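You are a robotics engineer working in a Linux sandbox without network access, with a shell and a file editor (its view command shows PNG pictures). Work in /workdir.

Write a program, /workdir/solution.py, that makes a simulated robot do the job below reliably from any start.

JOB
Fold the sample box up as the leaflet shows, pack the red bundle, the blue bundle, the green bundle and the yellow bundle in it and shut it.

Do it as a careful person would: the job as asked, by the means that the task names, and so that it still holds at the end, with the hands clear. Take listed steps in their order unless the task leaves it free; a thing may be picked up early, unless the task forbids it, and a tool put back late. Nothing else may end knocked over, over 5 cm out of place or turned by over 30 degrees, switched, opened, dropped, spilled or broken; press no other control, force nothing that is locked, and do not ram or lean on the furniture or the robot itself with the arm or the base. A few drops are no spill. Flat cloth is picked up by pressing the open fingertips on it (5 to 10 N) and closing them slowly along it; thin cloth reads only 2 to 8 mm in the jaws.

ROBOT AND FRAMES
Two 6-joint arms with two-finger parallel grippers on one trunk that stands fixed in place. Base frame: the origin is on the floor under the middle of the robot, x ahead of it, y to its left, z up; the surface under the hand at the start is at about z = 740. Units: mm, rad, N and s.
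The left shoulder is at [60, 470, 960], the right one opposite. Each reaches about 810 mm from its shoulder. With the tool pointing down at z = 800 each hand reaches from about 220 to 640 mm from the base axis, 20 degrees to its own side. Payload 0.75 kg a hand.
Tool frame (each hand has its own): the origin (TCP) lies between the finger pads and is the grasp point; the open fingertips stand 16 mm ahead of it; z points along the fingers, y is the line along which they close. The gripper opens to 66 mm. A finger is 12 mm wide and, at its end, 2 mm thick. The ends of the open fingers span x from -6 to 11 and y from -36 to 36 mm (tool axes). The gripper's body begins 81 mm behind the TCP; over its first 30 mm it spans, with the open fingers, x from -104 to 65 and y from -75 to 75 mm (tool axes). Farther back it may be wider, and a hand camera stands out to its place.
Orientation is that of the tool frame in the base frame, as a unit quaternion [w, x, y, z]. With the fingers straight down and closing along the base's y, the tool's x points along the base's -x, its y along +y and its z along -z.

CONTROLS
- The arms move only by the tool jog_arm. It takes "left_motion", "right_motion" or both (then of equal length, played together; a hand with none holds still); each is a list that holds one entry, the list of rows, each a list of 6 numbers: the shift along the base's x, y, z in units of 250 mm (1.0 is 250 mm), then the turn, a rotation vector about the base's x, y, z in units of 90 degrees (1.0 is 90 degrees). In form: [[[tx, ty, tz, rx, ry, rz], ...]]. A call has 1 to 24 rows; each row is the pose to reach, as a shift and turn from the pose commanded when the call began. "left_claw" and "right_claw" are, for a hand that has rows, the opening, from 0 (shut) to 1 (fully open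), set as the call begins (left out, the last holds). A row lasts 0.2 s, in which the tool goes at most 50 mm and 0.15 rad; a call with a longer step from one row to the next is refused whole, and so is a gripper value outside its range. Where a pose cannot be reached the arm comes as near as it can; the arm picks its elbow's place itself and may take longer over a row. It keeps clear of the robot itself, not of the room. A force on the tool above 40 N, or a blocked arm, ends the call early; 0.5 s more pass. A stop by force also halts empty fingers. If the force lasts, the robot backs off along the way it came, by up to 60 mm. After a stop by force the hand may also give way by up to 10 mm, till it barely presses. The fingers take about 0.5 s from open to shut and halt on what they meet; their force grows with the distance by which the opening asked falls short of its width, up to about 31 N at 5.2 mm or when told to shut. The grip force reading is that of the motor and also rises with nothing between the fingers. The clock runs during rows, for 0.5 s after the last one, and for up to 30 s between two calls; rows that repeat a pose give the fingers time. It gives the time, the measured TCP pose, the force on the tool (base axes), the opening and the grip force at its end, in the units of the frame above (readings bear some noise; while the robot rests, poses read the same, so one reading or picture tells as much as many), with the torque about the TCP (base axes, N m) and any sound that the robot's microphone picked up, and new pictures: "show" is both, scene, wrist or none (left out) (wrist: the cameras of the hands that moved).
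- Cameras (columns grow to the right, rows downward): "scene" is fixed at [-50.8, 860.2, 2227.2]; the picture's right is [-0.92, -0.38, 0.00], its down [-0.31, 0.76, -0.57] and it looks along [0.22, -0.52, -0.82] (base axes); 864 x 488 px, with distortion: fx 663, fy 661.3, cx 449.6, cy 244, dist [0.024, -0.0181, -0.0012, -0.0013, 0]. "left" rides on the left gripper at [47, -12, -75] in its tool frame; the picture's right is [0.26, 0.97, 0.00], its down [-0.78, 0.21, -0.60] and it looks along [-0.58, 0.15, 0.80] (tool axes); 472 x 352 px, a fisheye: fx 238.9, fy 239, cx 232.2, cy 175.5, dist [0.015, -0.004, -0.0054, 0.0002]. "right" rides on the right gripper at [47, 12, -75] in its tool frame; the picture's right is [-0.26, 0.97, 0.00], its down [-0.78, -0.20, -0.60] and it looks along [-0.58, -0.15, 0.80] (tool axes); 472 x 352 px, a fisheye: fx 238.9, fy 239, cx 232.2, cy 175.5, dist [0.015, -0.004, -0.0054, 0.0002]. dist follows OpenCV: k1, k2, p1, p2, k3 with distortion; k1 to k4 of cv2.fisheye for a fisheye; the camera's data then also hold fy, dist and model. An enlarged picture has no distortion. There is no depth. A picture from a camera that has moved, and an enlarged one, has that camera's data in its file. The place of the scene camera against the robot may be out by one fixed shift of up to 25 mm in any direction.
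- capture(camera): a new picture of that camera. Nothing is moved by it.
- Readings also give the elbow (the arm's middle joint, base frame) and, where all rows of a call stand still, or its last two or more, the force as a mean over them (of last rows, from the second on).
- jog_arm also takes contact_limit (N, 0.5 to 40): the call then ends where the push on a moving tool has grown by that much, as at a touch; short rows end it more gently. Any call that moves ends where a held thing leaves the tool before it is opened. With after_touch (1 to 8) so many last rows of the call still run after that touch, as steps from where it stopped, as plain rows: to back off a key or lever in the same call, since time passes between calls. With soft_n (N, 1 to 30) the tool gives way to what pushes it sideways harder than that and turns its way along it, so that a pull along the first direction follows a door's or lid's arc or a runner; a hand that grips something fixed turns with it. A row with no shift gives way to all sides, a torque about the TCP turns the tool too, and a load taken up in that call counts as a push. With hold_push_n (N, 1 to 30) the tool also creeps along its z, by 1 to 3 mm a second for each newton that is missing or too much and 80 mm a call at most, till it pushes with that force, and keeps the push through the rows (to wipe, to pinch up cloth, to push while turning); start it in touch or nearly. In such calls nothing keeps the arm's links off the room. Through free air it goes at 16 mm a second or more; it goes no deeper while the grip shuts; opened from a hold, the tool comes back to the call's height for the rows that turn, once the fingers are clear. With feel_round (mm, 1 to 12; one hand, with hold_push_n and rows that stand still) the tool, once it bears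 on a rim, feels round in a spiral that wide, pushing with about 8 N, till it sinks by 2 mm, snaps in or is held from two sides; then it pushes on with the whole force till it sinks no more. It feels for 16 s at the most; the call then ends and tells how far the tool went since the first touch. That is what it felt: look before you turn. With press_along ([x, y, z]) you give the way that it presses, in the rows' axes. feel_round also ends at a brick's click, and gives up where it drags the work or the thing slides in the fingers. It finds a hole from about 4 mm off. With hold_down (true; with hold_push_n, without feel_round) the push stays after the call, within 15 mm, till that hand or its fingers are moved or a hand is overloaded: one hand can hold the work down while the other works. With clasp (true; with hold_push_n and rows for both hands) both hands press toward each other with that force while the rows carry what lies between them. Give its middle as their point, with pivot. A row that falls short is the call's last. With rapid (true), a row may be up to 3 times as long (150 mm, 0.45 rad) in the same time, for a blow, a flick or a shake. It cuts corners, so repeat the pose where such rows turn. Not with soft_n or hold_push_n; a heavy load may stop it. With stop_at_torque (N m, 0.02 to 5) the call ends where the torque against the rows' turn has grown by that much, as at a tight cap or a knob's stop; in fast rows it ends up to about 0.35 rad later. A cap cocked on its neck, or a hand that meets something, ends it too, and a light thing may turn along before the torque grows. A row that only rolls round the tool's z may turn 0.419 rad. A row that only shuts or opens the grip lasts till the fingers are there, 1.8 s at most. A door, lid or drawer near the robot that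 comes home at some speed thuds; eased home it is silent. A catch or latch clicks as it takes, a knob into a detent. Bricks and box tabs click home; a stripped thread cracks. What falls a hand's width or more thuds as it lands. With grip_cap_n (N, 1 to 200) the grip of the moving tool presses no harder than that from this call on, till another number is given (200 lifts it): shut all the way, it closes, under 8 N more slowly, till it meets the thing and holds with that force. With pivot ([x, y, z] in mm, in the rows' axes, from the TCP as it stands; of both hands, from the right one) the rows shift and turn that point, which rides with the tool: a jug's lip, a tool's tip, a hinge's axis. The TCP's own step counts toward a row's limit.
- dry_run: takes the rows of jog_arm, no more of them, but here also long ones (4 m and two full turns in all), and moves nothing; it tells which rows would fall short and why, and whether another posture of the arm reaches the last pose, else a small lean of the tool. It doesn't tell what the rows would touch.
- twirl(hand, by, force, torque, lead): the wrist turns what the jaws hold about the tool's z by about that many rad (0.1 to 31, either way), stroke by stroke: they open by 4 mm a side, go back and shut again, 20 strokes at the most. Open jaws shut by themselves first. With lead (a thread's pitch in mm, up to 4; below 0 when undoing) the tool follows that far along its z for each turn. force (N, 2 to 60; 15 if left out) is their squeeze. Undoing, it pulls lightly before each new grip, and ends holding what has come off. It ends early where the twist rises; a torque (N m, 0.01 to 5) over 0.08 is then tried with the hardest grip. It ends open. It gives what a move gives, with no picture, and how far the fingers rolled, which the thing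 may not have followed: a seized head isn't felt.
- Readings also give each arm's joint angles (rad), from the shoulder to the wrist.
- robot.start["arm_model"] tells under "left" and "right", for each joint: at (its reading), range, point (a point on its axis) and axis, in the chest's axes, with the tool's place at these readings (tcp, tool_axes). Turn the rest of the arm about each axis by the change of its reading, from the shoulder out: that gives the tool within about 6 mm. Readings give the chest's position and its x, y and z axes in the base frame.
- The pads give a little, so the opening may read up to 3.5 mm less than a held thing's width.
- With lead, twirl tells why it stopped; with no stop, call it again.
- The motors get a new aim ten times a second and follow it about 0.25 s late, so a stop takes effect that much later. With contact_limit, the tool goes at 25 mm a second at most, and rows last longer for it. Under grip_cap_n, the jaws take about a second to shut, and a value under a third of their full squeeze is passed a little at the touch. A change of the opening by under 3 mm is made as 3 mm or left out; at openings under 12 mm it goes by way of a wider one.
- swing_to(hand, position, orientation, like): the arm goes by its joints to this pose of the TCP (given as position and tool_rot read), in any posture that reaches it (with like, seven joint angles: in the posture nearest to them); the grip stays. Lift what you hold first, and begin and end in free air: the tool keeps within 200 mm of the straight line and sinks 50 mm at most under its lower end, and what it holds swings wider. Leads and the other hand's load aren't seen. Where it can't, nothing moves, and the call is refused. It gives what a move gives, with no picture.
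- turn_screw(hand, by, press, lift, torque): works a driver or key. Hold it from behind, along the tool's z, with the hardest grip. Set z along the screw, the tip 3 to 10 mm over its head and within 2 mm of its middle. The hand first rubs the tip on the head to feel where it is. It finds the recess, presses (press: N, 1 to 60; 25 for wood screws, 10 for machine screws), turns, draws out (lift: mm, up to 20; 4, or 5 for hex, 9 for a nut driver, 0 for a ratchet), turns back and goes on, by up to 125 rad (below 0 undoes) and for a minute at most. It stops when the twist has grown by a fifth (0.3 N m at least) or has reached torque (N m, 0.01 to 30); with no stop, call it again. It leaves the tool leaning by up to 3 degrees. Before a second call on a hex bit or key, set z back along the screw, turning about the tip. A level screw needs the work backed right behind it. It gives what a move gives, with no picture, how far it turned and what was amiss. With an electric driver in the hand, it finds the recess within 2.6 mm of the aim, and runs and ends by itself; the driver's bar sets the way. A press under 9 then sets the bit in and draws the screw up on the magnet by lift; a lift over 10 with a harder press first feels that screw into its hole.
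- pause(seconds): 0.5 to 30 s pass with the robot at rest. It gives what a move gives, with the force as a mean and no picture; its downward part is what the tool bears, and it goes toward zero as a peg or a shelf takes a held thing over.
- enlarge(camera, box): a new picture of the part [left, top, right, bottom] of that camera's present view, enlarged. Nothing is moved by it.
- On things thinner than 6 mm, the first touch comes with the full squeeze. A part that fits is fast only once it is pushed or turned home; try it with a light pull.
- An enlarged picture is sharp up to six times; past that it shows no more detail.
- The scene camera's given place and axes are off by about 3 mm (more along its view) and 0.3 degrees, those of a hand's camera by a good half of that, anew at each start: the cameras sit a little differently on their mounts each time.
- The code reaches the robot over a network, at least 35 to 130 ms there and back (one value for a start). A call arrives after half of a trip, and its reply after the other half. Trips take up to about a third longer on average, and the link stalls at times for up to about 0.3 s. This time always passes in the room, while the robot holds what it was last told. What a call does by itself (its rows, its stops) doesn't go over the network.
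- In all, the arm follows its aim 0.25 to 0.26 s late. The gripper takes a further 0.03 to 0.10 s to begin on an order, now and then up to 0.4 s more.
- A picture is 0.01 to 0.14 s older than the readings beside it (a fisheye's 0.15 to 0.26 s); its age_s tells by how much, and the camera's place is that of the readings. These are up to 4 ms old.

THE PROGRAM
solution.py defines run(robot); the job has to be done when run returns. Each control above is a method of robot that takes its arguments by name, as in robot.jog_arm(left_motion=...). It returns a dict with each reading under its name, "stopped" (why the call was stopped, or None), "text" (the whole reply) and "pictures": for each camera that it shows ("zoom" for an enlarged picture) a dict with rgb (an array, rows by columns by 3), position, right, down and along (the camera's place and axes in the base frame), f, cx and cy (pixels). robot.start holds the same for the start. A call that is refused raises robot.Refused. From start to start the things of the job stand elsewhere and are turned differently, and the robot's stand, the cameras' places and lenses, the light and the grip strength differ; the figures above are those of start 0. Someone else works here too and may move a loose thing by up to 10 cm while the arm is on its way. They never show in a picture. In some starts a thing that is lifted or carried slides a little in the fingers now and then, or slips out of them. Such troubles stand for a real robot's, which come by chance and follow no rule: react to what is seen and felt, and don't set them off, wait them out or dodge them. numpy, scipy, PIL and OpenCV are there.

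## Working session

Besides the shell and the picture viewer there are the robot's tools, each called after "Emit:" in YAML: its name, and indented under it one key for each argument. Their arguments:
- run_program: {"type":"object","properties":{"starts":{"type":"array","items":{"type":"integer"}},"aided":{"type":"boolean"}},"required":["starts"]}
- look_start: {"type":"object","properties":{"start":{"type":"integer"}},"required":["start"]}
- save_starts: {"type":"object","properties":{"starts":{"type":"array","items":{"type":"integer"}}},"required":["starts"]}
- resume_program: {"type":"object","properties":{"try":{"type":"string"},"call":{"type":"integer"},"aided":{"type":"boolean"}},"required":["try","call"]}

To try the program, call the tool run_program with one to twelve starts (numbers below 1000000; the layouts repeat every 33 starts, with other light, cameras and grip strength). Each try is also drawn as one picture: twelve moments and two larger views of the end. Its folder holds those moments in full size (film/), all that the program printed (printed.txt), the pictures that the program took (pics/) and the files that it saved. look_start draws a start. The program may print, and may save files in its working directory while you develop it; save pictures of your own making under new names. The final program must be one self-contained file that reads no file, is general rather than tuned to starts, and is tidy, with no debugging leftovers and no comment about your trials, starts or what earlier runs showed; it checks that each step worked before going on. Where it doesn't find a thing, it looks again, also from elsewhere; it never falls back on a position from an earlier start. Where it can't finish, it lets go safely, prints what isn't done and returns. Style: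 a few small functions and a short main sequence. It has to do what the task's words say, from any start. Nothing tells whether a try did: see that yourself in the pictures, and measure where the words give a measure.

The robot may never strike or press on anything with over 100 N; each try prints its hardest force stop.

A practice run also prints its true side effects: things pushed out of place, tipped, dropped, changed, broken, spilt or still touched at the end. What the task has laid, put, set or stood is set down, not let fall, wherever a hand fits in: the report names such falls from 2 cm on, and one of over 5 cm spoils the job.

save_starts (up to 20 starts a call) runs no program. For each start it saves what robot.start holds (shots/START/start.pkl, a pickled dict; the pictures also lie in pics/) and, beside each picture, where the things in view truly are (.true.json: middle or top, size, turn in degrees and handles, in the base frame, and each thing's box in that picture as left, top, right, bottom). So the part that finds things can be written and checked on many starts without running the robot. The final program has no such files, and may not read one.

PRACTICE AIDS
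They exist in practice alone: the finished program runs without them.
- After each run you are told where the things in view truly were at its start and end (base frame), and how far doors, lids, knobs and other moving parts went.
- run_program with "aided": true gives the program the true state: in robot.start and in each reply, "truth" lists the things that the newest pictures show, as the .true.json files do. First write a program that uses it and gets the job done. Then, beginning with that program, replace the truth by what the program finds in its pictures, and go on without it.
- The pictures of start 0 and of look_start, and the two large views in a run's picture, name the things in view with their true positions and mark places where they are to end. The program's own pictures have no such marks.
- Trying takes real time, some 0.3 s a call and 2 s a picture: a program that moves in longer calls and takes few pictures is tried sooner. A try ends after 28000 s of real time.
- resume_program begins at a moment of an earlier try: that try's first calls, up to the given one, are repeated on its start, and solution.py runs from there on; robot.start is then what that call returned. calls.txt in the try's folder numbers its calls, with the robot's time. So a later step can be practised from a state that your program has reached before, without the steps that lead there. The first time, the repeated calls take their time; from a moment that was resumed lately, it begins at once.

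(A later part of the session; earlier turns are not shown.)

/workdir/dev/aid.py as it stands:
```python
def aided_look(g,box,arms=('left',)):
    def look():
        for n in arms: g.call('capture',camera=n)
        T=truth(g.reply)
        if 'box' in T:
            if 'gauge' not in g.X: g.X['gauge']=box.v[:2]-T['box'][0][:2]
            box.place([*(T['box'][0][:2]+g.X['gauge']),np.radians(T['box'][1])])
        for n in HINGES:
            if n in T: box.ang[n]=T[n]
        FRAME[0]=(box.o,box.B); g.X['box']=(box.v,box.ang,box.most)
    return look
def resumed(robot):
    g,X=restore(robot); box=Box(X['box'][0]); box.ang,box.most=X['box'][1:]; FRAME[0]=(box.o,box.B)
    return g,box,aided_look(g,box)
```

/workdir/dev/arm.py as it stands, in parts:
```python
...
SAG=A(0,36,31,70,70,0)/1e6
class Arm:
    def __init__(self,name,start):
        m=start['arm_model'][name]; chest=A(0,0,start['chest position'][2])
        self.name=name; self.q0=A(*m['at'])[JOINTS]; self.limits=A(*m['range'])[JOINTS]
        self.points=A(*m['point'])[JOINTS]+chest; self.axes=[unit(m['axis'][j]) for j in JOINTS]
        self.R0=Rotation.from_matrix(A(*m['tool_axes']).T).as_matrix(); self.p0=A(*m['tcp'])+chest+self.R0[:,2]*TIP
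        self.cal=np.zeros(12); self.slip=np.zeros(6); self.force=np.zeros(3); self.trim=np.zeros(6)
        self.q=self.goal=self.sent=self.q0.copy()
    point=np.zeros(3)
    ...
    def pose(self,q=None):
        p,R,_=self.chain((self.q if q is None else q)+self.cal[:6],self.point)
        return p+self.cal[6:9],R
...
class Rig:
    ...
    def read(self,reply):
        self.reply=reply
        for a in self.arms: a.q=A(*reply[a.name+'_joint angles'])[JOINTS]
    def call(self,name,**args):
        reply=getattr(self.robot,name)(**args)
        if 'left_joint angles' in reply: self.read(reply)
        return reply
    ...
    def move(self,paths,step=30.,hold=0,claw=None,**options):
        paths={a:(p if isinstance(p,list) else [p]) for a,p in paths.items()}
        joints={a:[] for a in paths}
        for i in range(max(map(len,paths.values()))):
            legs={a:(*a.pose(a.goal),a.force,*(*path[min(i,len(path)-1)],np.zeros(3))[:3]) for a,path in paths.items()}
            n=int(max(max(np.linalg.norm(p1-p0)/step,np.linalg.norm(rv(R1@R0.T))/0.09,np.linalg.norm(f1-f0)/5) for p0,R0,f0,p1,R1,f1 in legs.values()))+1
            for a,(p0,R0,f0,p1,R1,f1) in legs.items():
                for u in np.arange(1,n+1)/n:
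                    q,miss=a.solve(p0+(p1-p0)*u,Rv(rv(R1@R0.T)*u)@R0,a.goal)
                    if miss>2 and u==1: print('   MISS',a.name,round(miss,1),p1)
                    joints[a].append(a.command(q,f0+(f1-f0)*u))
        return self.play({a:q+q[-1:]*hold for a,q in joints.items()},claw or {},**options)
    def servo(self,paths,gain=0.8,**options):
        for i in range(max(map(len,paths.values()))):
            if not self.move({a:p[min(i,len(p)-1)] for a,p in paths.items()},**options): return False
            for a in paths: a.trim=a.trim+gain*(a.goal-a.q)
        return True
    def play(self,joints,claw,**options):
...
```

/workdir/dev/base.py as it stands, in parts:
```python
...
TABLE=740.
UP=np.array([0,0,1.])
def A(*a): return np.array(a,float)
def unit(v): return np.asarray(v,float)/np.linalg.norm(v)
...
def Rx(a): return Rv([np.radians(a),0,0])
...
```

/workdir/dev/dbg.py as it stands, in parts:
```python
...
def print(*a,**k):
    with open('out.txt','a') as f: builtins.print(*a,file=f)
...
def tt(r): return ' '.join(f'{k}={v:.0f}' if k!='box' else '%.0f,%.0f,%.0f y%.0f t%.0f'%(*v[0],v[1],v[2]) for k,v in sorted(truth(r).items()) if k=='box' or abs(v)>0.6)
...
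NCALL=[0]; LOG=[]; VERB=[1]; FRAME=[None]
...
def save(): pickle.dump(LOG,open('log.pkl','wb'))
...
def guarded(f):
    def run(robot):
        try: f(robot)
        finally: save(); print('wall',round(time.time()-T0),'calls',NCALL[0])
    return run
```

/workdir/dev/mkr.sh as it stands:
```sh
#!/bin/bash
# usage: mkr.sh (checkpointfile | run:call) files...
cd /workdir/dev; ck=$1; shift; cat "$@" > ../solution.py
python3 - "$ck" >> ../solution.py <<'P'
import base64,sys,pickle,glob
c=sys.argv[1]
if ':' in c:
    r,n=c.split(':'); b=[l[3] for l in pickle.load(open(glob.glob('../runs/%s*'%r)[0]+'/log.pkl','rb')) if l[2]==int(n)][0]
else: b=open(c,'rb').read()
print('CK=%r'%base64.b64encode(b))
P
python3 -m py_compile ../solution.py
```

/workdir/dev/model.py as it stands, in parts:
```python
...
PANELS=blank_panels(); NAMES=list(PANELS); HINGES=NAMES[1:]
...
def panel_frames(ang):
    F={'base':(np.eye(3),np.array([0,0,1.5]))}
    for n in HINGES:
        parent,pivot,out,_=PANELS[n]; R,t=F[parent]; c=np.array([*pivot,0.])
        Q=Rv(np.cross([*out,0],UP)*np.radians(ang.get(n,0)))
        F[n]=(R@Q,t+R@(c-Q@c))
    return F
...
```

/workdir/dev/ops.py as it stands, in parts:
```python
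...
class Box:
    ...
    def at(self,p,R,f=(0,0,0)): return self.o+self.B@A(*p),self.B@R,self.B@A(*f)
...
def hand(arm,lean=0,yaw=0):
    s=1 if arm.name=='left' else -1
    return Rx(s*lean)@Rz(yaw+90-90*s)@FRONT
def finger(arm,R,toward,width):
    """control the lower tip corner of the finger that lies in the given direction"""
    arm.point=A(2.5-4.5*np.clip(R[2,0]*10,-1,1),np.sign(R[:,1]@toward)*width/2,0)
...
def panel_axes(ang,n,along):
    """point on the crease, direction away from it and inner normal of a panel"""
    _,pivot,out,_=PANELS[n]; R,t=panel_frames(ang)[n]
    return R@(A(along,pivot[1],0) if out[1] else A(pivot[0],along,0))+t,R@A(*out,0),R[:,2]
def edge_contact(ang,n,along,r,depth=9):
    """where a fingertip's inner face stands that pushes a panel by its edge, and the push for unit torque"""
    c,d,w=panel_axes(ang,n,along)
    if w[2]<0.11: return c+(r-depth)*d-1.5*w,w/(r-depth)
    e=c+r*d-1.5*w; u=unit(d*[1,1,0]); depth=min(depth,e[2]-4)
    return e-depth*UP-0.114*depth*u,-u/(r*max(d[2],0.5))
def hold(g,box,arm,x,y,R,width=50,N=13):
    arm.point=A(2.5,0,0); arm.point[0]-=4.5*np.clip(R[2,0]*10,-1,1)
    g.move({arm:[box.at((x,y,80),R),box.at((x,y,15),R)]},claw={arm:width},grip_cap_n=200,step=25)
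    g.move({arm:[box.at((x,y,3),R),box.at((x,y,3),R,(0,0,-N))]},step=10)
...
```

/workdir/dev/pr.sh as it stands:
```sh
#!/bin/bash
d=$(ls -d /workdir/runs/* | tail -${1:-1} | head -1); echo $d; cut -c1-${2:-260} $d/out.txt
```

View /workdir/runs/034_start22/film.png

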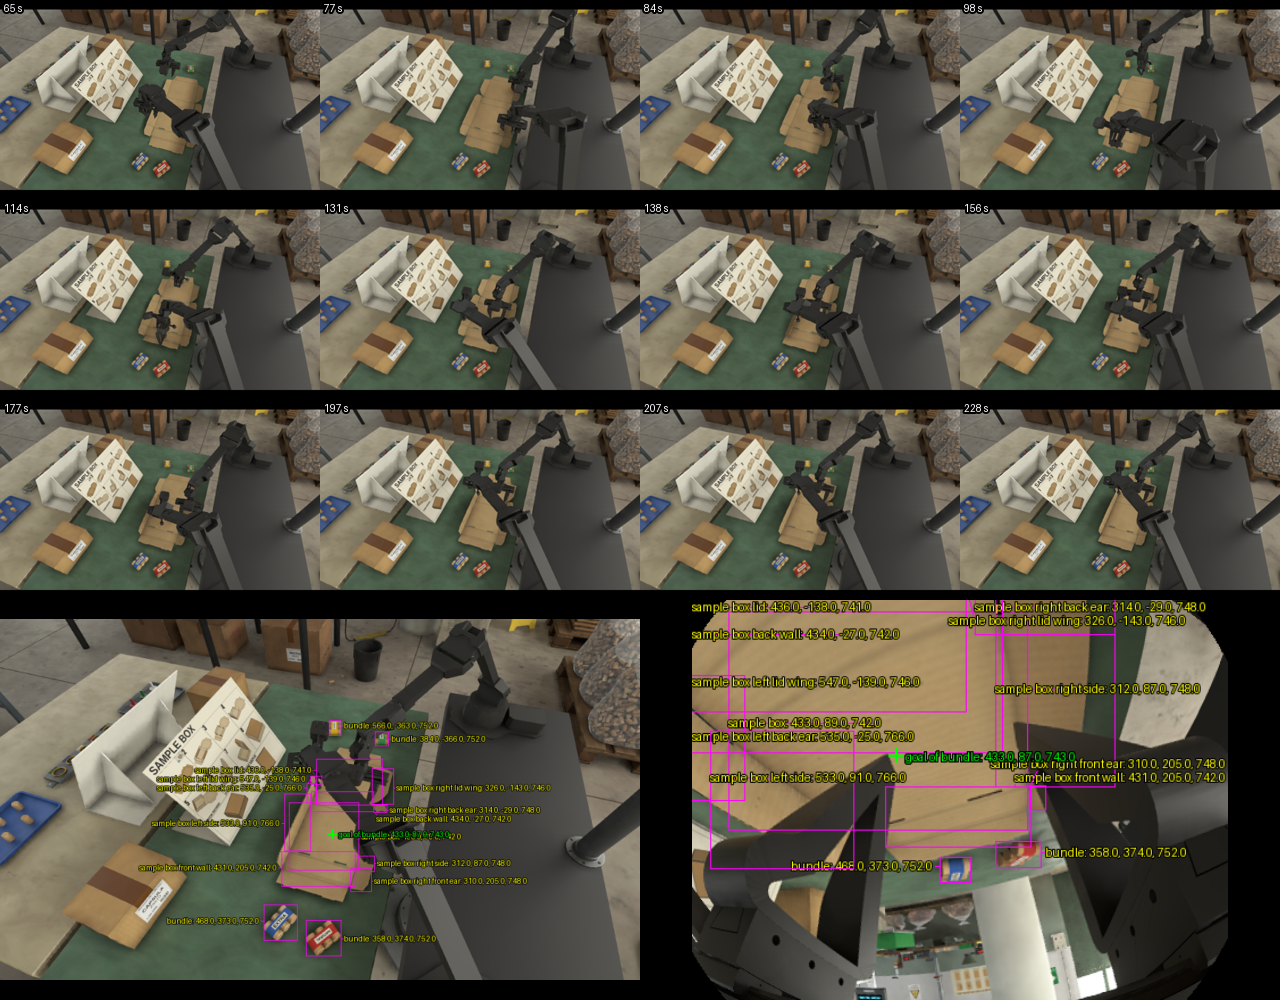

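```bash
cd /workdir/dev; python3 - <<'E'
s=open('arm.py').read()
s=s.replace("""                    if miss>2 and u==1: print('   MISS',a.name,round(miss,1),p1)
""","""                    if miss>6: raise Failed('%s arm cannot reach %s (%.0f)'%(a.name,p1.round(),miss))
""")
s=s.replace("""                return False
        return True
    def snap""","""                if 'contact_limit' not in options: raise Failed(reply['stopped'] or short[0])
                return False
        return True
    def snap""")
s=s.replace("class Arm:","class Failed(Exception): pass\nclass Arm:")
open('arm.py','w').write(s)
s=open('dbg.py').read()
s=s.replace("""        finally: save()""","""        except Failed as e: print('FAILED',e)
        finally: save()""")
open('dbg.py','w').write(s)
s=open('ops.py').read()
i=s.index('def hold('); 
s=s[:i]+'''def side_of(arm): return -1 if arm.name=='left' else 1
def stage(g,box,goals,claw=None,gap=90,height=95):
    """bring the hands over their places, keeping each on its own side meanwhile; goals: arm -> (point, R)"""
    paths={}
    for a,(p,R) in goals.items():
        q,Q=a.pose(a.goal); q=(q-box.o)@box.B; Q=box.B.T@Q; h=max(height,p[2]); back=A(0,side_of(a)*gap,0)
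        paths[a]=[box.at(q,Q),box.at((*q[:2],max(q[2],h)),Q),box.at(A(*q[:2],max(q[2],h))+back,Q),box.at(A(*p[:2],h)+back,R),box.at((*p[:2],h),R)]
    g.move({a:p[:2] for a,p in paths.items()},step=20)
    g.move({a:p[2:] for a,p in paths.items()},claw=claw,grip_cap_n=200,step=30)
def tips(arm,R): arm.point=A(2.5-4.5*np.clip(R[2,0]*10,-1,1),0,0)
def hold(g,box,arm,x,y,R,N=13):
    g.move({arm:box.at((x,y,15),R)},step=25)
    g.move({arm:[box.at((x,y,3),R),box.at((x,y,3),R,(0,0,-N))]},step=10)
def rise(g,*arms,z=90):
    paths={}
    for a in arms:
        p,R=a.pose(a.goal); paths[a]=[(p,R),(A(p[0],p[1],max(p[2],TABLE+z)),R)]
    g.move(paths,step=20)
def fold(g,box,arm,contact,R,start,top,torque,stride=16,wait=3,most=2.2):
    """push a panel round its crease; contact(angle) gives the finger's place and the push for unit torque"""
    angles=np.arange(start-4,top+25,1.); places=np.array([contact(a)[0] for a in angles])
    p,f=contact(start); back=-8*unit(f*[1,1,0])
    g.move({arm:[box.at(A(*(p+back)[:2],p[2]+60),R),box.at(p+back,R)]},step=15)
    now=start; tau=torque; log=''
    for i in range(22):
        aim=min(now+stride,top); p,f=contact(aim)
        g.move({arm:box.at(p,R,f*tau*min(1,(i+1)/2))},step=8)
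        here=(arm.pose()[0]-box.o)@box.B; now=max(start,angles[np.linalg.norm(places-here,axis=1).argmin()])
        log+='%d:%d t%d; '%(aim,now,tau)
        if now>top-4 or tau>=most*torque: break
        if i: tau=np.clip(tau+0.25*((p-here)@unit(f))/np.linalg.norm(f),0,most*torque)
    g.call('pause',seconds=wait); print(log,tt(g.reply))
    g.move({arm:[box.at(contact(a)[0],R,contact(a)[1]*tau*l) for a,l in zip(np.linspace(now,now*0.45,8),np.linspace(1,-1,8).clip(0))]},step=12)
    return now
def fold_edge(g,box,P,H,n,along,r,RP,RH,spot,top,torque=200):
    contact=lambda a:edge_contact({**box.ang,n:a},n,along,r)
    finger(P,RP,A(*PANELS[n][2],0),40); tips(H,RH); start=box.ang[n]
    stage(g,box,{P:(contact(start)[0],RP),H:(A(*spot,0),RH)},claw={P:40,H:50})
    hold(g,box,H,*spot,RH)
    fold(g,box,P,contact,RP,start,top,torque); rise(g,P,z=100); rise(g,H,z=100)
def fold_ear(g,box,P,H,n,RP,RH,spot,top=158,torque=80):
    def contact(a):
        ang={**box.ang,n:a}; R,t=panel_frames(ang)[n]; s=np.sign(PANELS[n][1][0])
        c,d,w=panel_axes(ang,n,s*124)
        return c+42*d-6.5*w,w/42
    P.point=A(2.5,0,0); tips(H,RH); start=box.ang[n]
    stage(g,box,{P:(contact(start)[0]-contact(start)[1]*42*8,RP),H:(A(*spot,0),RH)},claw={P:0,H:50})
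    hold(g,box,H,*spot,RH)
    fold(g,box,P,contact,RP,start,top,torque,stride=24); rise(g,P,z=100); rise(g,H,z=100)
'''
open('ops.py','w').write(s)
E
cat > e13.py <<'E'
@guarded
def run(robot):
    g,box,look=resumed(robot); L,R=g.arms; VERB[0]=0; look()
    fold_edge(g,box,R,L,'RS',0,49.3,hand(R,28),hand(L,28),(-35,0),140); look(); print(tt(g.reply),NCALL[0])
    for n,x in(('LF',25),('RF',-25)):
        fold_ear(g,box,L,R,n,hand(L,15),hand(R,32),(x,10)); look(); print(tt(g.reply),NCALL[0])
    for n,x in(('LB',25),('RB',-25)):
        fold_ear(g,box,R,L,n,hand(R,20),hand(L,28),(x,-10)); look(); print(tt(g.reply),NCALL[0])
E
./mkr.sh 034:110 base.py model.py fit0.py arm.py dbg.py cal0.py ops.py aid.py e13.py
```

```text
(no output)
```

Emit:
resume_program:
  try: "034_start22"
  call: 110
  aided: true

```text
start 22: the program ran to its end; ended at 244 s after 58 calls; force stops 0; side effects: postbox is still touched; picture: runs/035_start22/film.png
truly, at the start (base frame, mm): sample box middle [466.0, 52.0, 741.0], turned -178.0 degrees; bundle middle [358.0, 374.0, 752.0], turned 55.0 degrees; sample box inside top [466.0, 51.0, 743.0], turned -178.0 degrees; bundle middle [468.0, 373.0, 752.0], turned -111.0 degrees; bundle middle [384.0, -366.0, 752.0], turned 105.0 degrees; bundle middle [566.0, -363.0, 752.0], turned 108.0 degrees; sample box right lid wing middle [365.0, -183.0, 741.0], turned to 0.0 degrees (shut 90.0, open 0.0); sample box right back ear middle [350.0, -68.0, 741.0], turned to 0.0 degrees (shut 90.0, open 0.0); sample box right front ear middle [340.0, 165.0, 741.0], turned to -0.0 degrees (shut 90.0, open 0.0); sample box inner wall middle [458.0, 224.0, 741.0], turned to 0.0 degrees (shut 90.0, open 0.0); sample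 box wall top middle [460.0, 196.0, 741.0], turned to -0.0 degrees (shut 90.0, open 0.0); sample box front wall middle [461.0, 169.0, 741.0], turned to -0.0 degrees (shut 90.0, open 0.0); sample box lid middle [476.0, -175.0, 741.0], turned to 0.0 degrees (shut 90.0, open 0.0); sample box back wall middle [471.0, -64.0, 741.0], turned to -0.0 degrees (shut 90.0, open 0.0); sample box right side middle [345.0, 47.0, 741.0], turned to 0.0 degrees (shut 90.0, open 0.0); sample box lid flap middle [480.0, -281.0, 741.0], turned to 0.0 degrees (shut 90.0, open 0.0)
truly, at the end (base frame, mm): sample box middle [415.0, 92.0, 741.0], turned -178.0 degrees; bundle middle [358.0, 374.0, 752.0], turned 55.0 degrees; sample box inside top [415.0, 90.0, 743.0], turned -178.0 degrees; bundle middle [468.0, 373.0, 752.0], turned -111.0 degrees; bundle middle [384.0, -366.0, 752.0], turned 105.0 degrees; bundle middle [566.0, -363.0, 752.0], turned 108.0 degrees; sample box right side middle [309.0, 88.0, 764.0], turned to 68.7 degrees (shut 90.0, open 0.0); sample box right front ear middle [334.0, 177.0, 775.0], turned to 89.7 degrees (shut 90.0, open 0.0); sample box left back ear middle [521.0, -21.0, 765.0], turned to -0.7 degrees (shut 90.0, open 0.0); sample box front wall middle [411.0, 208.0, 742.0], turned to 0.0 degrees (shut 90.0, open 0.0); sample box left front ear middle [486.0, 182.0, 772.0], turned to 90.1 degrees (shut 90.0, open 0.0); sample box left side middle [517.0, 95.0, 765.0], turned to 76.4 degrees (shut 90.0, open 0.0); sample box back wall middle [419.0, -25.0, 741.0], turned to 0.0 degrees (shut 90.0, open 0.0); sample box wall top middle [410.0, 236.0, 742.0], turned to -0.3 degrees (shut 90.0, open 0.0); sample box right back ear middle [313.0, -27.0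, 764.0], turned to 0.0 degrees (shut 90.0, open 0.0); sample box left lid wing middle [533.0, -135.0, 746.0], turned to 12.8 degrees (shut 90.0, open 0.0)
truly, parts that move: sample box right lid wing turns from 90 (shut) to 0 (open) degrees: 0 at the start, 0 to 13.9 on the way, 13.9 at the end; sample box right back ear turns from 90 (shut) to 0 (open) degrees: 0 at the start, 0 to 0 on the way, 0 at the end; sample box right front ear turns from 90 (shut) to 0 (open) degrees: -0 at the start, -0 to 155.9 on the way, 89.7 at the end; sample box inner wall turns from 90 (shut) to 0 (open) degrees: 0 at the start, 0 to 37.9 on the way, 16.9 at the end; sample box wall top turns from 90 (shut) to 0 (open) degrees: -0 at the start, -0.7 to 2.4 on the way, -0.3 at the end; sample box front wall turns from 90 (shut) to 0 (open) degrees: -0 at the start, -0.2 to 0.2 on the way, 0 at the end; sample box lid turns from 90 (shut) to 0 (open) degrees: 0 at the start, 0 to 0 on the way, -0 at the end; sample box back wall turns from 90 (shut) to 0 (open) degrees: -0 at the start, -0 to 0.1 on the way, 0 at the end
```

```bash
cd /workdir/dev; ./pr.sh 1 400
```

```text
/workdir/runs/035_start22
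32:31 t200; 47:39 t200; 55:51 t264; 67:71 t297; 87:107 t273; 123:125 t124; 140:135 t106; 140:134 t140; 140:136 t178;  IW=17 LB=-1 LF=-1 LS=80 RS=129 WT=-1 414,93,741 y-178 t0
IW=17 LB=-1 LF=-1 LS=80 RS=75 WT=-1 413,93,742 y-178 t0 130
23:24 t80; 48:51 t80; 75:76 t56; 100:100 t51; 124:124 t52; 148:148 t45; 158:159 t41;  IW=17 LB=-1 LF=156 LS=77 RS=75 414,93,741 y-178 t0
IW=17 LB=-1 LF=90 LS=76 RS=75 414,93,742 y-178 t0 147
24:21 t80; 45:45 t80; 69:71 t76; 95:95 t63; 119:121 t67; 145:146 t47; 158:160 t34;  IW=17 LB=-1 LF=90 LS=76 RF=156 RS=69 414,93,741 y-178 t0
IW=17 LB=-1 LF=90 LS=76 RF=90 RS=69 414,93,742 y-178 t0 164
FAILED right arm cannot reach [537. -35. 767.] (13)
wall 119 calls 168
```

```bash
cd /workdir/dev; cat > e14.py <<'E'
@guarded
def run(robot):
    g,box,look=resumed(robot); L,R=g.arms; VERB[0]=0; look()
    P,H,n=R,L,'RS'; RP,RH=hand(R,28),hand(L,28)
    contact=lambda a:edge_contact({**box.ang,n:a},n,0,49.3)
    finger(P,RP,A(1,0,0),40); tips(H,RH); start=box.ang[n]
    stage(g,box,{P:(contact(start)[0],RP),H:(A(-35,0,0),RH)},claw={P:40,H:50})
    hold(g,box,H,-35,0,RH,17)
    fold(g,box,P,contact,RP,start,130,200,wait=0.5); look(); print('rest',tt(g.reply))
    def go(top,tau,wait):
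        g.move({P:[box.at(contact(a)[0],RP,contact(a)[1]*t) for a,t in zip(np.linspace(70,top,6),np.linspace(0,tau,6))]},step=8,hold=2); look(); a0=tt(g.reply)
        g.call('pause',seconds=wait); look(); a1=ang(g,n); F=g.reply['right_contact_force']
        g.move({P:[box.at(contact(a)[0],RP,contact(a)[1]*tau*l) for a,l in zip(np.linspace(top,60,8),np.linspace(1,-1,8).clip(0))]},step=12); look(); a2=ang(g,n)
        g.call('pause',seconds=5); look(); print(top,tau,wait,a0,'|',a1,F,'rest',a2,ang(g,n))
    go(130,200,0.5); go(130,200,20); go(145,300,1); go(155,400,1); go(160,550,1); go(165,700,1)
    print(tt(g.reply))
E
./mkr.sh 034:110 base.py model.py fit0.py arm.py dbg.py cal0.py ops.py aid.py e14.py
```

```text
(no output)
```

Emit:
resume_program:
  try: "034_start22"
  call: 110
  aided: true

```text
start 22: the program ran to its end; ended at 236 s after 41 calls; force stops 1, the hardest at 40 N; side effects: postbox is still touched; postbox right side is still touched; picture: runs/036_start22/film.png
truly, at the start (base frame, mm): sample box middle [466.0, 52.0, 741.0], turned -178.0 degrees; bundle middle [358.0, 374.0, 752.0], turned 55.0 degrees; sample box inside top [466.0, 51.0, 743.0], turned -178.0 degrees; bundle middle [468.0, 373.0, 752.0], turned -111.0 degrees; bundle middle [384.0, -366.0, 752.0], turned 105.0 degrees; bundle middle [566.0, -363.0, 752.0], turned 108.0 degrees; sample box right lid wing middle [365.0, -183.0, 741.0], turned to 0.0 degrees (shut 90.0, open 0.0); sample box right back ear middle [350.0, -68.0, 741.0], turned to 0.0 degrees (shut 90.0, open 0.0); sample box right front ear middle [340.0, 165.0, 741.0], turned to -0.0 degrees (shut 90.0, open 0.0); sample box inner wall middle [458.0, 224.0, 741.0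], turned to 0.0 degrees (shut 90.0, open 0.0); sample box wall top middle [460.0, 196.0, 741.0], turned to -0.0 degrees (shut 90.0, open 0.0); sample box front wall middle [461.0, 169.0, 741.0], turned to -0.0 degrees (shut 90.0, open 0.0); sample box lid middle [476.0, -175.0, 741.0], turned to 0.0 degrees (shut 90.0, open 0.0); sample box back wall middle [471.0, -64.0, 741.0], turned to -0.0 degrees (shut 90.0, open 0.0); sample box right side middle [345.0, 47.0, 741.0], turned to 0.0 degrees (shut 90.0, open 0.0); sample box lid flap middle [480.0, -281.0, 741.0], turned to 0.0 degrees (shut 90.0, open 0.0)
truly, at the end (base frame, mm): sample box middle [418.0, 96.0, 741.0], turned -179.0 degrees; bundle middle [358.0, 374.0, 752.0], turned 55.0 degrees; sample box inside top [418.0, 95.0, 743.0], turned -179.0 degrees; bundle middle [468.0, 373.0, 752.0], turned -111.0 degrees; bundle middle [384.0, -366.0, 752.0], turned 105.0 degrees; bundle middle [566.0, -363.0, 752.0], turned 108.0 degrees; sample box right side middle [341.0, 95.0, 757.0], turned to 142.2 degrees (shut 90.0, open 0.0); sample box left side middle [518.0, 99.0, 766.0], turned to 80.3 degrees (shut 90.0, open 0.0); sample box right back ear middle [338.0, -20.0, 763.0], turned to -17.4 degrees (shut 90.0, open 0.0); sample box front wall middle [415.0, 213.0, 742.0], turned to 0.2 degrees (shut 90.0, open 0.0); sample box back wall middle [421.0, -20.0, 742.0], turned to 0.1 degrees (shut 90.0, open 0.0); sample box right front ear middle [332.0, 211.0, 763.0], turned to -17.4 degrees (shut 90.0, open 0.0); sample box left front ear middle [516.0, 216.0, 766.0], turned to -0.6 degrees (shut 90.0, open 0.0); sample box left back ear middle [521.0, -17.0, 766.0], turned to -0.7 degrees (shut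 90.0, open 0.0); sample box wall top middle [414.0, 241.0, 742.0], turned to -0.7 degrees (shut 90.0, open 0.0); sample box inner wall middle [413.0, 267.0, 748.0], turned to 16.9 degrees (shut 90.0, open 0.0)
truly, parts that move: sample box right lid wing turns from 90 (shut) to 0 (open) degrees: 0 at the start, 0 to 13.9 on the way, 13.9 at the end; sample box right back ear turns from 90 (shut) to 0 (open) degrees: 0 at the start, -17.4 to 0 on the way, -17.4 at the end; sample box right front ear turns from 90 (shut) to 0 (open) degrees: -0 at the start, -17.4 to -0 on the way, -17.4 at the end; sample box inner wall turns from 90 (shut) to 0 (open) degrees: 0 at the start, 0 to 16.9 on the way, 16.9 at the end; sample box wall top turns from 90 (shut) to 0 (open) degrees: -0 at the start, -0.7 to -0 on the way, -0.7 at the end; sample box front wall turns from 90 (shut) to 0 (open) degrees: -0 at the start, -0 to 0.2 on the way, 0.2 at the end; sample box lid turns from 90 (shut) to 0 (open) degrees: 0 at the start, 0 to 0 on the way, -0 at the end; sample box back wall turns from 90 (shut) to 0 (open) degrees: -0 at the start, -0 to 0.1 on the way, 0.1 at the end
```

```bash
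cd /workdir/dev; ./pr.sh 1 400
```

```text
/workdir/runs/036_start22
32:30 t200; 46:38 t200; 54:46 t252; 62:60 t317; 76:103 t349; 119:119 t98; 130:127 t100;  IW=17 LB=-1 LF=-1 LS=80 RS=124 WT=-1 411,93,741 y-179 t0
rest IW=17 LB=-1 LF=-1 LS=80 RS=66 RW=14 WT=-1 411,93,741 y-179 t0
130 200 0.5 IW=17 LB=-1 LF=-1 LS=80 RS=126 WT=-1 411,93,741 y-179 t0 | 126.1 [-15.0, -14.8, 9.5] rest 71.5 71.5
130 200 20 IW=17 LB=-1 LF=-1 LS=80 RS=126 WT=-1 411,92,741 y-179 t0 | 127.0 [-8.5, -5.9, 7.5] rest 75.3 75.3
145 300 1 IW=17 LB=-1 LS=80 RB=-4 RF=-4 RS=137 WT=-1 413,94,741 y-179 t0 | 137.1 [-18.8, -20.3, 17.3] rest 79.9 79.9
   STOP stopped in row 14 (right hand): the force on the tool passed its limit at 40 N (the readings are from after the stop) (hand on the other arm); the commanded pose is now the measured one []
FAILED stopped in row 14 (right hand): the force on the tool passed its limit at 40 N (the readings are from after the stop) (hand on the other arm); the commanded pose is now the measured one
wall 114 calls 151
```

```bash
cd /workdir/dev; cat >> dbg.py <<'E'
PARTS=[((-25,25),(-75,75),(-115,-90)),((40,62),(-35,35),(-108,-88)),((-117,-45),(-21,21),(-152,-112)),((-30,30),(-40,40),(-215,-115)),((-12,15),(-45,45),(-90,-45))]
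PTS=np.array([[x,y,z] for b in PARTS for x in np.linspace(*b[0],4) for y in np.linspace(*b[1],7) for z in np.linspace(*b[2],4)])
def clearance(g):
    F=[]
    for a in g.arms:
        p,R=a.pose(); F.append((p-R@a.point,R))
    best=1e9
    for (p,R),(q,Q) in(F,F[::-1]):
        X=(PTS@R.T+p-q)@Q
        for b in PARTS:
            b=np.array(b); best=min(best,np.linalg.norm(X-np.clip(X,b[:,0],b[:,1]),axis=1).min())
    return best
_c2=Rig.call
def _c3(self,name,**k):
    r=_c2(self,name,**k)
    if name=='jog_arm':
        c=clearance(self)
        if c<10: print('   CLOSE',NCALL[0],round(c))
    return r
Rig.call=_c3
E
python3 - <<'E'
s=open('ops.py').read()
s=s.replace("""    return e-depth*UP-0.114*depth*u,-u/(r*max(d[2],0.5))""","""    push=unit(-u+UP*min(0.3,w[2]))
    return e-depth*UP-0.114*depth*u,push/(r*max(push@w,0.6))""")
open('ops.py','w').write(s)
s=open('e14.py').read()
s=s.replace("hand(R,28),hand(L,28)","hand(R,35),hand(L,35)").replace("go(130,200,0.5); go(130,200,20); go(145,300,1); go(155,400,1); go(160,550,1); go(165,700,1)","go(140,200,3); go(148,300,3); go(155,400,3); go(160,550,3)")
open('e14.py','w').write(s)
E
./mkr.sh 034:110 base.py model.py fit0.py arm.py dbg.py cal0.py ops.py aid.py e14.py
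```

```text
(no output)
```

Emit:
resume_program:
  try: "034_start22"
  call: 110
  aided: true

```text
start 22: the program ran to its end; ended at 235 s after 47 calls; force stops 0; side effects: postbox is still touched; postbox right side is still touched; picture: runs/037_start22/film.png
truly, at the start (base frame, mm): sample box middle [466.0, 52.0, 741.0], turned -178.0 degrees; bundle middle [358.0, 374.0, 752.0], turned 55.0 degrees; sample box inside top [466.0, 51.0, 743.0], turned -178.0 degrees; bundle middle [468.0, 373.0, 752.0], turned -111.0 degrees; bundle middle [384.0, -366.0, 752.0], turned 105.0 degrees; bundle middle [566.0, -363.0, 752.0], turned 108.0 degrees; sample box right lid wing middle [365.0, -183.0, 741.0], turned to 0.0 degrees (shut 90.0, open 0.0); sample box right back ear middle [350.0, -68.0, 741.0], turned to 0.0 degrees (shut 90.0, open 0.0); sample box right front ear middle [340.0, 165.0, 741.0], turned to -0.0 degrees (shut 90.0, open 0.0); sample box inner wall middle [458.0, 224.0, 741.0], turned to 0.0 degrees (shut 90.0, open 0.0); sample box wall top middle [460.0, 196.0, 741.0], turned to -0.0 degrees (shut 90.0, open 0.0); sample box front wall middle [461.0, 169.0, 741.0], turned to -0.0 degrees (shut 90.0, open 0.0); sample box lid middle [476.0, -175.0, 741.0], turned to 0.0 degrees (shut 90.0, open 0.0); sample box back wall middle [471.0, -64.0, 741.0], turned to -0.0 degrees (shut 90.0, open 0.0); sample box right side middle [345.0, 47.0, 741.0], turned to 0.0 degrees (shut 90.0, open 0.0); sample box lid flap middle [480.0, -281.0, 741.0], turned to 0.0 degrees (shut 90.0, open 0.0)
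truly, at the end (base frame, mm): sample box middle [411.0, 91.0, 742.0], turned -178.0 degrees; bundle middle [358.0, 374.0, 752.0], turned 55.0 degrees; sample box inside top [411.0, 89.0, 743.0], turned -178.0 degrees; bundle middle [468.0, 373.0, 752.0], turned -111.0 degrees; bundle middle [384.0, -366.0, 752.0], turned 105.0 degrees; bundle middle [566.0, -363.0, 752.0], turned 108.0 degrees; sample box right side middle [311.0, 88.0, 766.0], turned to 81.3 degrees (shut 90.0, open 0.0); sample box left side middle [511.0, 94.0, 766.0], turned to 80.4 degrees (shut 90.0, open 0.0); sample box front wall middle [407.0, 207.0, 742.0], turned to 0.1 degrees (shut 90.0, open 0.0); sample box back wall middle [415.0, -25.0, 742.0], turned to 0.0 degrees (shut 90.0, open 0.0); sample box left front ear middle [508.0, 212.0, 766.0], turned to -0.6 degrees (shut 90.0, open 0.0); sample box right front ear middle [290.0, 199.0, 764.0], turned to -36.9 degrees (shut 90.0, open 0.0); sample box left back ear middle [515.0, -21.0, 766.0], turned to -0.7 degrees (shut 90.0, open 0.0); sample box wall top middle [406.0, 235.0, 742.0], turned to -0.7 degrees (shut 90.0, open 0.0); sample box inner wall middle [405.0, 262.0, 749.0], turned to 16.9 degrees (shut 90.0, open 0.0); sample box right lid wing middle [308.0, -143.0, 747.0], turned to 13.9 degrees (shut 90.0, open 0.0)
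truly, parts that move: sample box right lid wing turns from 90 (shut) to 0 (open) degrees: 0 at the start, 0 to 13.9 on the way, 13.9 at the end; sample box right back ear turns from 90 (shut) to 0 (open) degrees: 0 at the start, -74 to 0 on the way, -39.7 at the end; sample box right front ear turns from 90 (shut) to 0 (open) degrees: -0 at the start, -74 to -0 on the way, -36.9 at the end; sample box inner wall turns from 90 (shut) to 0 (open) degrees: 0 at the start, 0 to 16.9 on the way, 16.9 at the end; sample box wall top turns from 90 (shut) to 0 (open) degrees: -0 at the start, -0.7 to -0 on the way, -0.7 at the end; sample box front wall turns from 90 (shut) to 0 (open) degrees: -0 at the start, -0 to 0.2 on the way, 0.1 at the end; sample box lid turns from 90 (shut) to 0 (open) degrees: 0 at the start, 0 to 0 on the way, -0 at the end; sample box back wall turns from 90 (shut) to 0 (open) degrees: -0 at the start, -0 to -0 on the way, 0 at the end
```

```bash
cd /workdir/dev; ./pr.sh 1 400
```

```text
/workdir/runs/037_start22
32:28 t200; 44:38 t200; 54:49 t262; 65:69 t321; 85:110 t289; 126:132 t91;  IW=17 LB=-1 LF=-1 LS=80 RS=129 WT=-1 411,93,741 y-179 t0
rest IW=17 LB=-1 LF=-1 LS=80 RS=69 RW=14 WT=-1 411,92,741 y-179 t0
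140 200 3 IW=17 LB=-1 LF=-1 LS=80 RB=-5 RF=-5 RS=138 WT=-1 411,92,741 y-179 t0 | 138.4 [-9.3, -8.7, 8.0] rest 80.3 80.3
148 300 3 IW=17 LB=-1 LS=80 RB=-22 RF=-22 RS=145 WT=-1 411,92,741 y-179 t0 | 148.0 [-10.2, -8.2, 13.3] rest 86.8 86.8
155 400 3 IW=17 LB=-1 LS=80 RB=-67 RF=-67 RS=158 WT=-1 412,92,741 y-179 t0 | 159.5 [-5.9, -2.1, 11.6] rest 94.0 94.0
   CLOSE 150 4
160 550 3 IW=17 LB=-1 LS=80 RB=-40 RF=-40 RS=94 WT=-1 412,92,741 y-179 t0 | 94.0 [-8.1, -12.5, 15.5] rest 81.7 81.3
IW=17 LB=-1 LS=80 RB=-40 RF=-37 RS=81 WT=-1 411,91,742 y-178 t0
wall 112 calls 157
```

```bash
cd /workdir/dev; python3 - <<'E'
s=open('ops.py').read()
s=s.replace("depth=9)","depth=13)")
s=s.replace("tau=np.clip(tau+0.25*((p-here)@unit(f))/np.linalg.norm(f),0,most*torque)","tau=np.clip(tau+0.25*((p-here)@unit(f))/np.linalg.norm(f),0.4*torque,(most if aim==top else 1.3)*torque)")
s=s.replace("def hold(g,box,arm,x,y,R,N=13)","def hold(g,box,arm,x,y,R,N=16)").replace("wait=3","wait=4").replace("now>top-4","now>top-2.5")
s+='''def lift_front(g,box,P,H,RP,RH,spot):
    def shape(a):
        fw=min(0.68*(a-17),88); wt=(a-fw-17)*0.62
        return {**box.ang,'FW':fw,'WT':wt,'IW':a-fw-wt}
    contact=lambda a:edge_contact(shape(a),'IW',-25,46.8)
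    finger(P,RP,A(0,-1,0),40); tips(H,RH)
    stage(g,box,{P:(contact(17)[0],RP),H:(A(*spot,0),RH)},claw={P:40,H:50})
    hold(g,box,H,*spot,RH)
    p,f=contact(17); g.move({P:box.at(p-A(0,8,0),RP)},step=15)
    for part in(np.arange(17,90,8),np.arange(90,130,8),np.arange(130,160,8),np.arange(160,186,8)):
        g.move({P:[box.at(contact(a)[0],RP,contact(a)[1]*np.interp(a,(17,130,180),(70,90,130))) for a in part]},step=8); print(part[-1],tt(g.reply))
    g.call('pause',seconds=3)
    g.move({P:[box.at(contact(a)[0],RP) for a in np.arange(170,75,-12)]},step=12)
    rise(g,P,z=110)
def roll_front(g,box,P,RP):
    def contact(fw,total,r=33):
        c,d,w=panel_axes({'FW':fw,'WT':total/2,'IW':total/2},'IW',-25); return c+r*d-2.5*w,w/r
    finger(P,RP,A(0,1,0),62)
    fw,total=box.ang['FW'],box.ang['WT']+box.ang['IW']
    tilt=lambda t:Rx(np.interp(t,(40,100),(20,0)))@RP
    p=contact(fw,total)[0]-A(0,12,0)
    g.move({P:[box.at(p+UP*40,tilt(total)),box.at(p,tilt(total))]},claw={P:62},step=15)
    for part in([(fw,total,0),(65,total+3,60),(80,55,90),(89,70,110)],[(89,80,120),(89,90,130),(89,100,140)],[(88,110,150),(88,120,160),(88,130,170)]):
        g.move({P:[box.at(contact(a,t)[0],tilt(t),contact(a,t)[1]*tau) for a,t,tau in part]},step=8); print(part[-1],tt(g.reply))
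    for t,w in((132,50),(135,38),(145,27),(158,20),(170,14),(180,0)):
        p,f=contact(90,t); finger(P,RP,A(0,1,0),max(w,9))
        g.move({P:box.at(p,RP,f*170*(A(1,1,1) if w>30 else A(0,0,1)))},claw={P:w},step=8,hold=2); print(t,w,tt(g.reply))
    g.call('pause',seconds=2); print(g.reply['text'][:600])
    g.move({P:P.pose(P.goal)},claw={P:25},hold=2); print(tt(g.reply))
    rise(g,P,z=110)
'''
open('ops.py','w').write(s)
E
cat > e15.py <<'E'
@guarded
def run(robot):
    g,box,look=resumed(robot); L,R=g.arms; VERB[0]=0; look()
    fold_edge(g,box,L,R,'LS',0,49.3,hand(L,35),hand(R,35),(35,0),148); look(); print(tt(g.reply),NCALL[0])
    fold_edge(g,box,R,L,'RS',0,49.3,hand(R,35),hand(L,35),(-35,0),148); look(); print(tt(g.reply),NCALL[0])
    for n,x in(('LF',25),('RF',-25)):
        fold_ear(g,box,L,R,n,hand(L,25),hand(R,35),(x,10),150); look(); print(tt(g.reply),NCALL[0])
    VERB[0]=1
    lift_front(g,box,L,R,hand(L,0,90),hand(R,35),(50,40)); look(); print(tt(g.reply),NCALL[0])
    roll_front(g,box,L,hand(L,0,90)); rise(g,R); look(); print(tt(g.reply),NCALL[0])
E
./mkr.sh 034:87 base.py model.py fit0.py arm.py dbg.py cal0.py ops.py aid.py e15.py
```

```text
(no output)
```

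Emit:
resume_program:
  try: "034_start22"
  call: 87
  aided: true

```text
start 22: the program ran to its end; ended at 326 s after 141 calls; force stops 0; side effects: none; picture: runs/038_start22/film.png
truly, at the start (base frame, mm): sample box middle [466.0, 52.0, 741.0], turned -178.0 degrees; bundle middle [358.0, 374.0, 752.0], turned 55.0 degrees; sample box inside top [466.0, 51.0, 743.0], turned -178.0 degrees; bundle middle [468.0, 373.0, 752.0], turned -111.0 degrees; bundle middle [384.0, -366.0, 752.0], turned 105.0 degrees; bundle middle [566.0, -363.0, 752.0], turned 108.0 degrees; sample box right lid wing middle [365.0, -183.0, 741.0], turned to 0.0 degrees (shut 90.0, open 0.0); sample box right back ear middle [350.0, -68.0, 741.0], turned to 0.0 degrees (shut 90.0, open 0.0); sample box right front ear middle [340.0, 165.0, 741.0], turned to -0.0 degrees (shut 90.0, open 0.0); sample box inner wall middle [458.0, 224.0, 741.0], turned to 0.0 degrees (shut 90.0, open 0.0); sample box wall top middle [460.0, 196.0, 741.0], turned to -0.0 degrees (shut 90.0, open 0.0); sample box front wall middle [461.0, 169.0, 741.0], turned to -0.0 degrees (shut 90.0, open 0.0); sample box lid middle [476.0, -175.0, 741.0], turned to 0.0 degrees (shut 90.0, open 0.0); sample box back wall middle [471.0, -64.0, 741.0], turned to -0.0 degrees (shut 90.0, open 0.0); sample box right side middle [345.0, 47.0, 741.0], turned to 0.0 degrees (shut 90.0, open 0.0); sample box lid flap middle [480.0, -281.0, 741.0], turned to 0.0 degrees (shut 90.0, open 0.0)
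truly, at the end (base frame, mm): sample box middle [424.0, 87.0, 742.0], turned -180.0 degrees; bundle middle [358.0, 374.0, 752.0], turned 55.0 degrees; sample box inside top [424.0, 85.0, 743.0], turned -180.0 degrees; bundle middle [471.0, 376.0, 752.0], turned -110.0 degrees; bundle middle [384.0, -366.0, 752.0], turned 105.0 degrees; bundle middle [566.0, -363.0, 752.0], turned 108.0 degrees; sample box right side middle [323.0, 86.0, 766.0], turned to 79.6 degrees (shut 90.0, open 0.0); sample box right back ear middle [324.0, -29.0, 765.0], turned to -1.0 degrees (shut 90.0, open 0.0); sample box left front ear middle [524.0, 205.0, 766.0], turned to 6.1 degrees (shut 90.0, open 0.0); sample box front wall middle [424.0, 203.0, 742.0], turned to 0.7 degrees (shut 90.0, open 0.0); sample box back wall middle [425.0, -29.0, 742.0], turned to -0.0 degrees (shut 90.0, open 0.0); sample box wall top middle [423.0, 231.0, 742.0], turned to -0.2 degrees (shut 90.0, open 0.0); sample box inner wall middle [423.0, 257.0, 749.0], turned to 17.0 degrees (shut 90.0, open 0.0); sample box left side middle [528.0, 88.0, 765.0], turned to 72.7 degrees (shut 90.0, open 0.0); sample box right front ear middle [331.0, 202.0, 767.0], turned to 17.6 degrees (shut 90.0, open 0.0); sample box left back ear middle [533.0, -28.0, 763.0], turned to -9.7 degrees (shut 90.0, open 0.0)
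truly, parts that move: sample box right lid wing turns from 90 (shut) to 0 (open) degrees: 0 at the start, 0 to 13.9 on the way, 13.9 at the end; sample box right back ear turns from 90 (shut) to 0 (open) degrees: 0 at the start, -13.6 to 0 on the way, -1 at the end; sample box right front ear turns from 90 (shut) to 0 (open) degrees: -0 at the start, -13.7 to 34.1 on the way, 17.6 at the end; sample box inner wall turns from 90 (shut) to 0 (open) degrees: 0 at the start, 0 to 37.9 on the way, 17 at the end; sample box wall top turns from 90 (shut) to 0 (open) degrees: -0 at the start, -1 to 5.8 on the way, -0.2 at the end; sample box front wall turns from 90 (shut) to 0 (open) degrees: -0 at the start, -7.5 to 0.7 on the way, 0.7 at the end; sample box lid turns from 90 (shut) to 0 (open) degrees: 0 at the start, 0 to 0 on the way, 0 at the end; sample box back wall turns from 90 (shut) to 0 (open) degrees: -0 at the start, -0 to 1.6 on the way, -0 at the end
```

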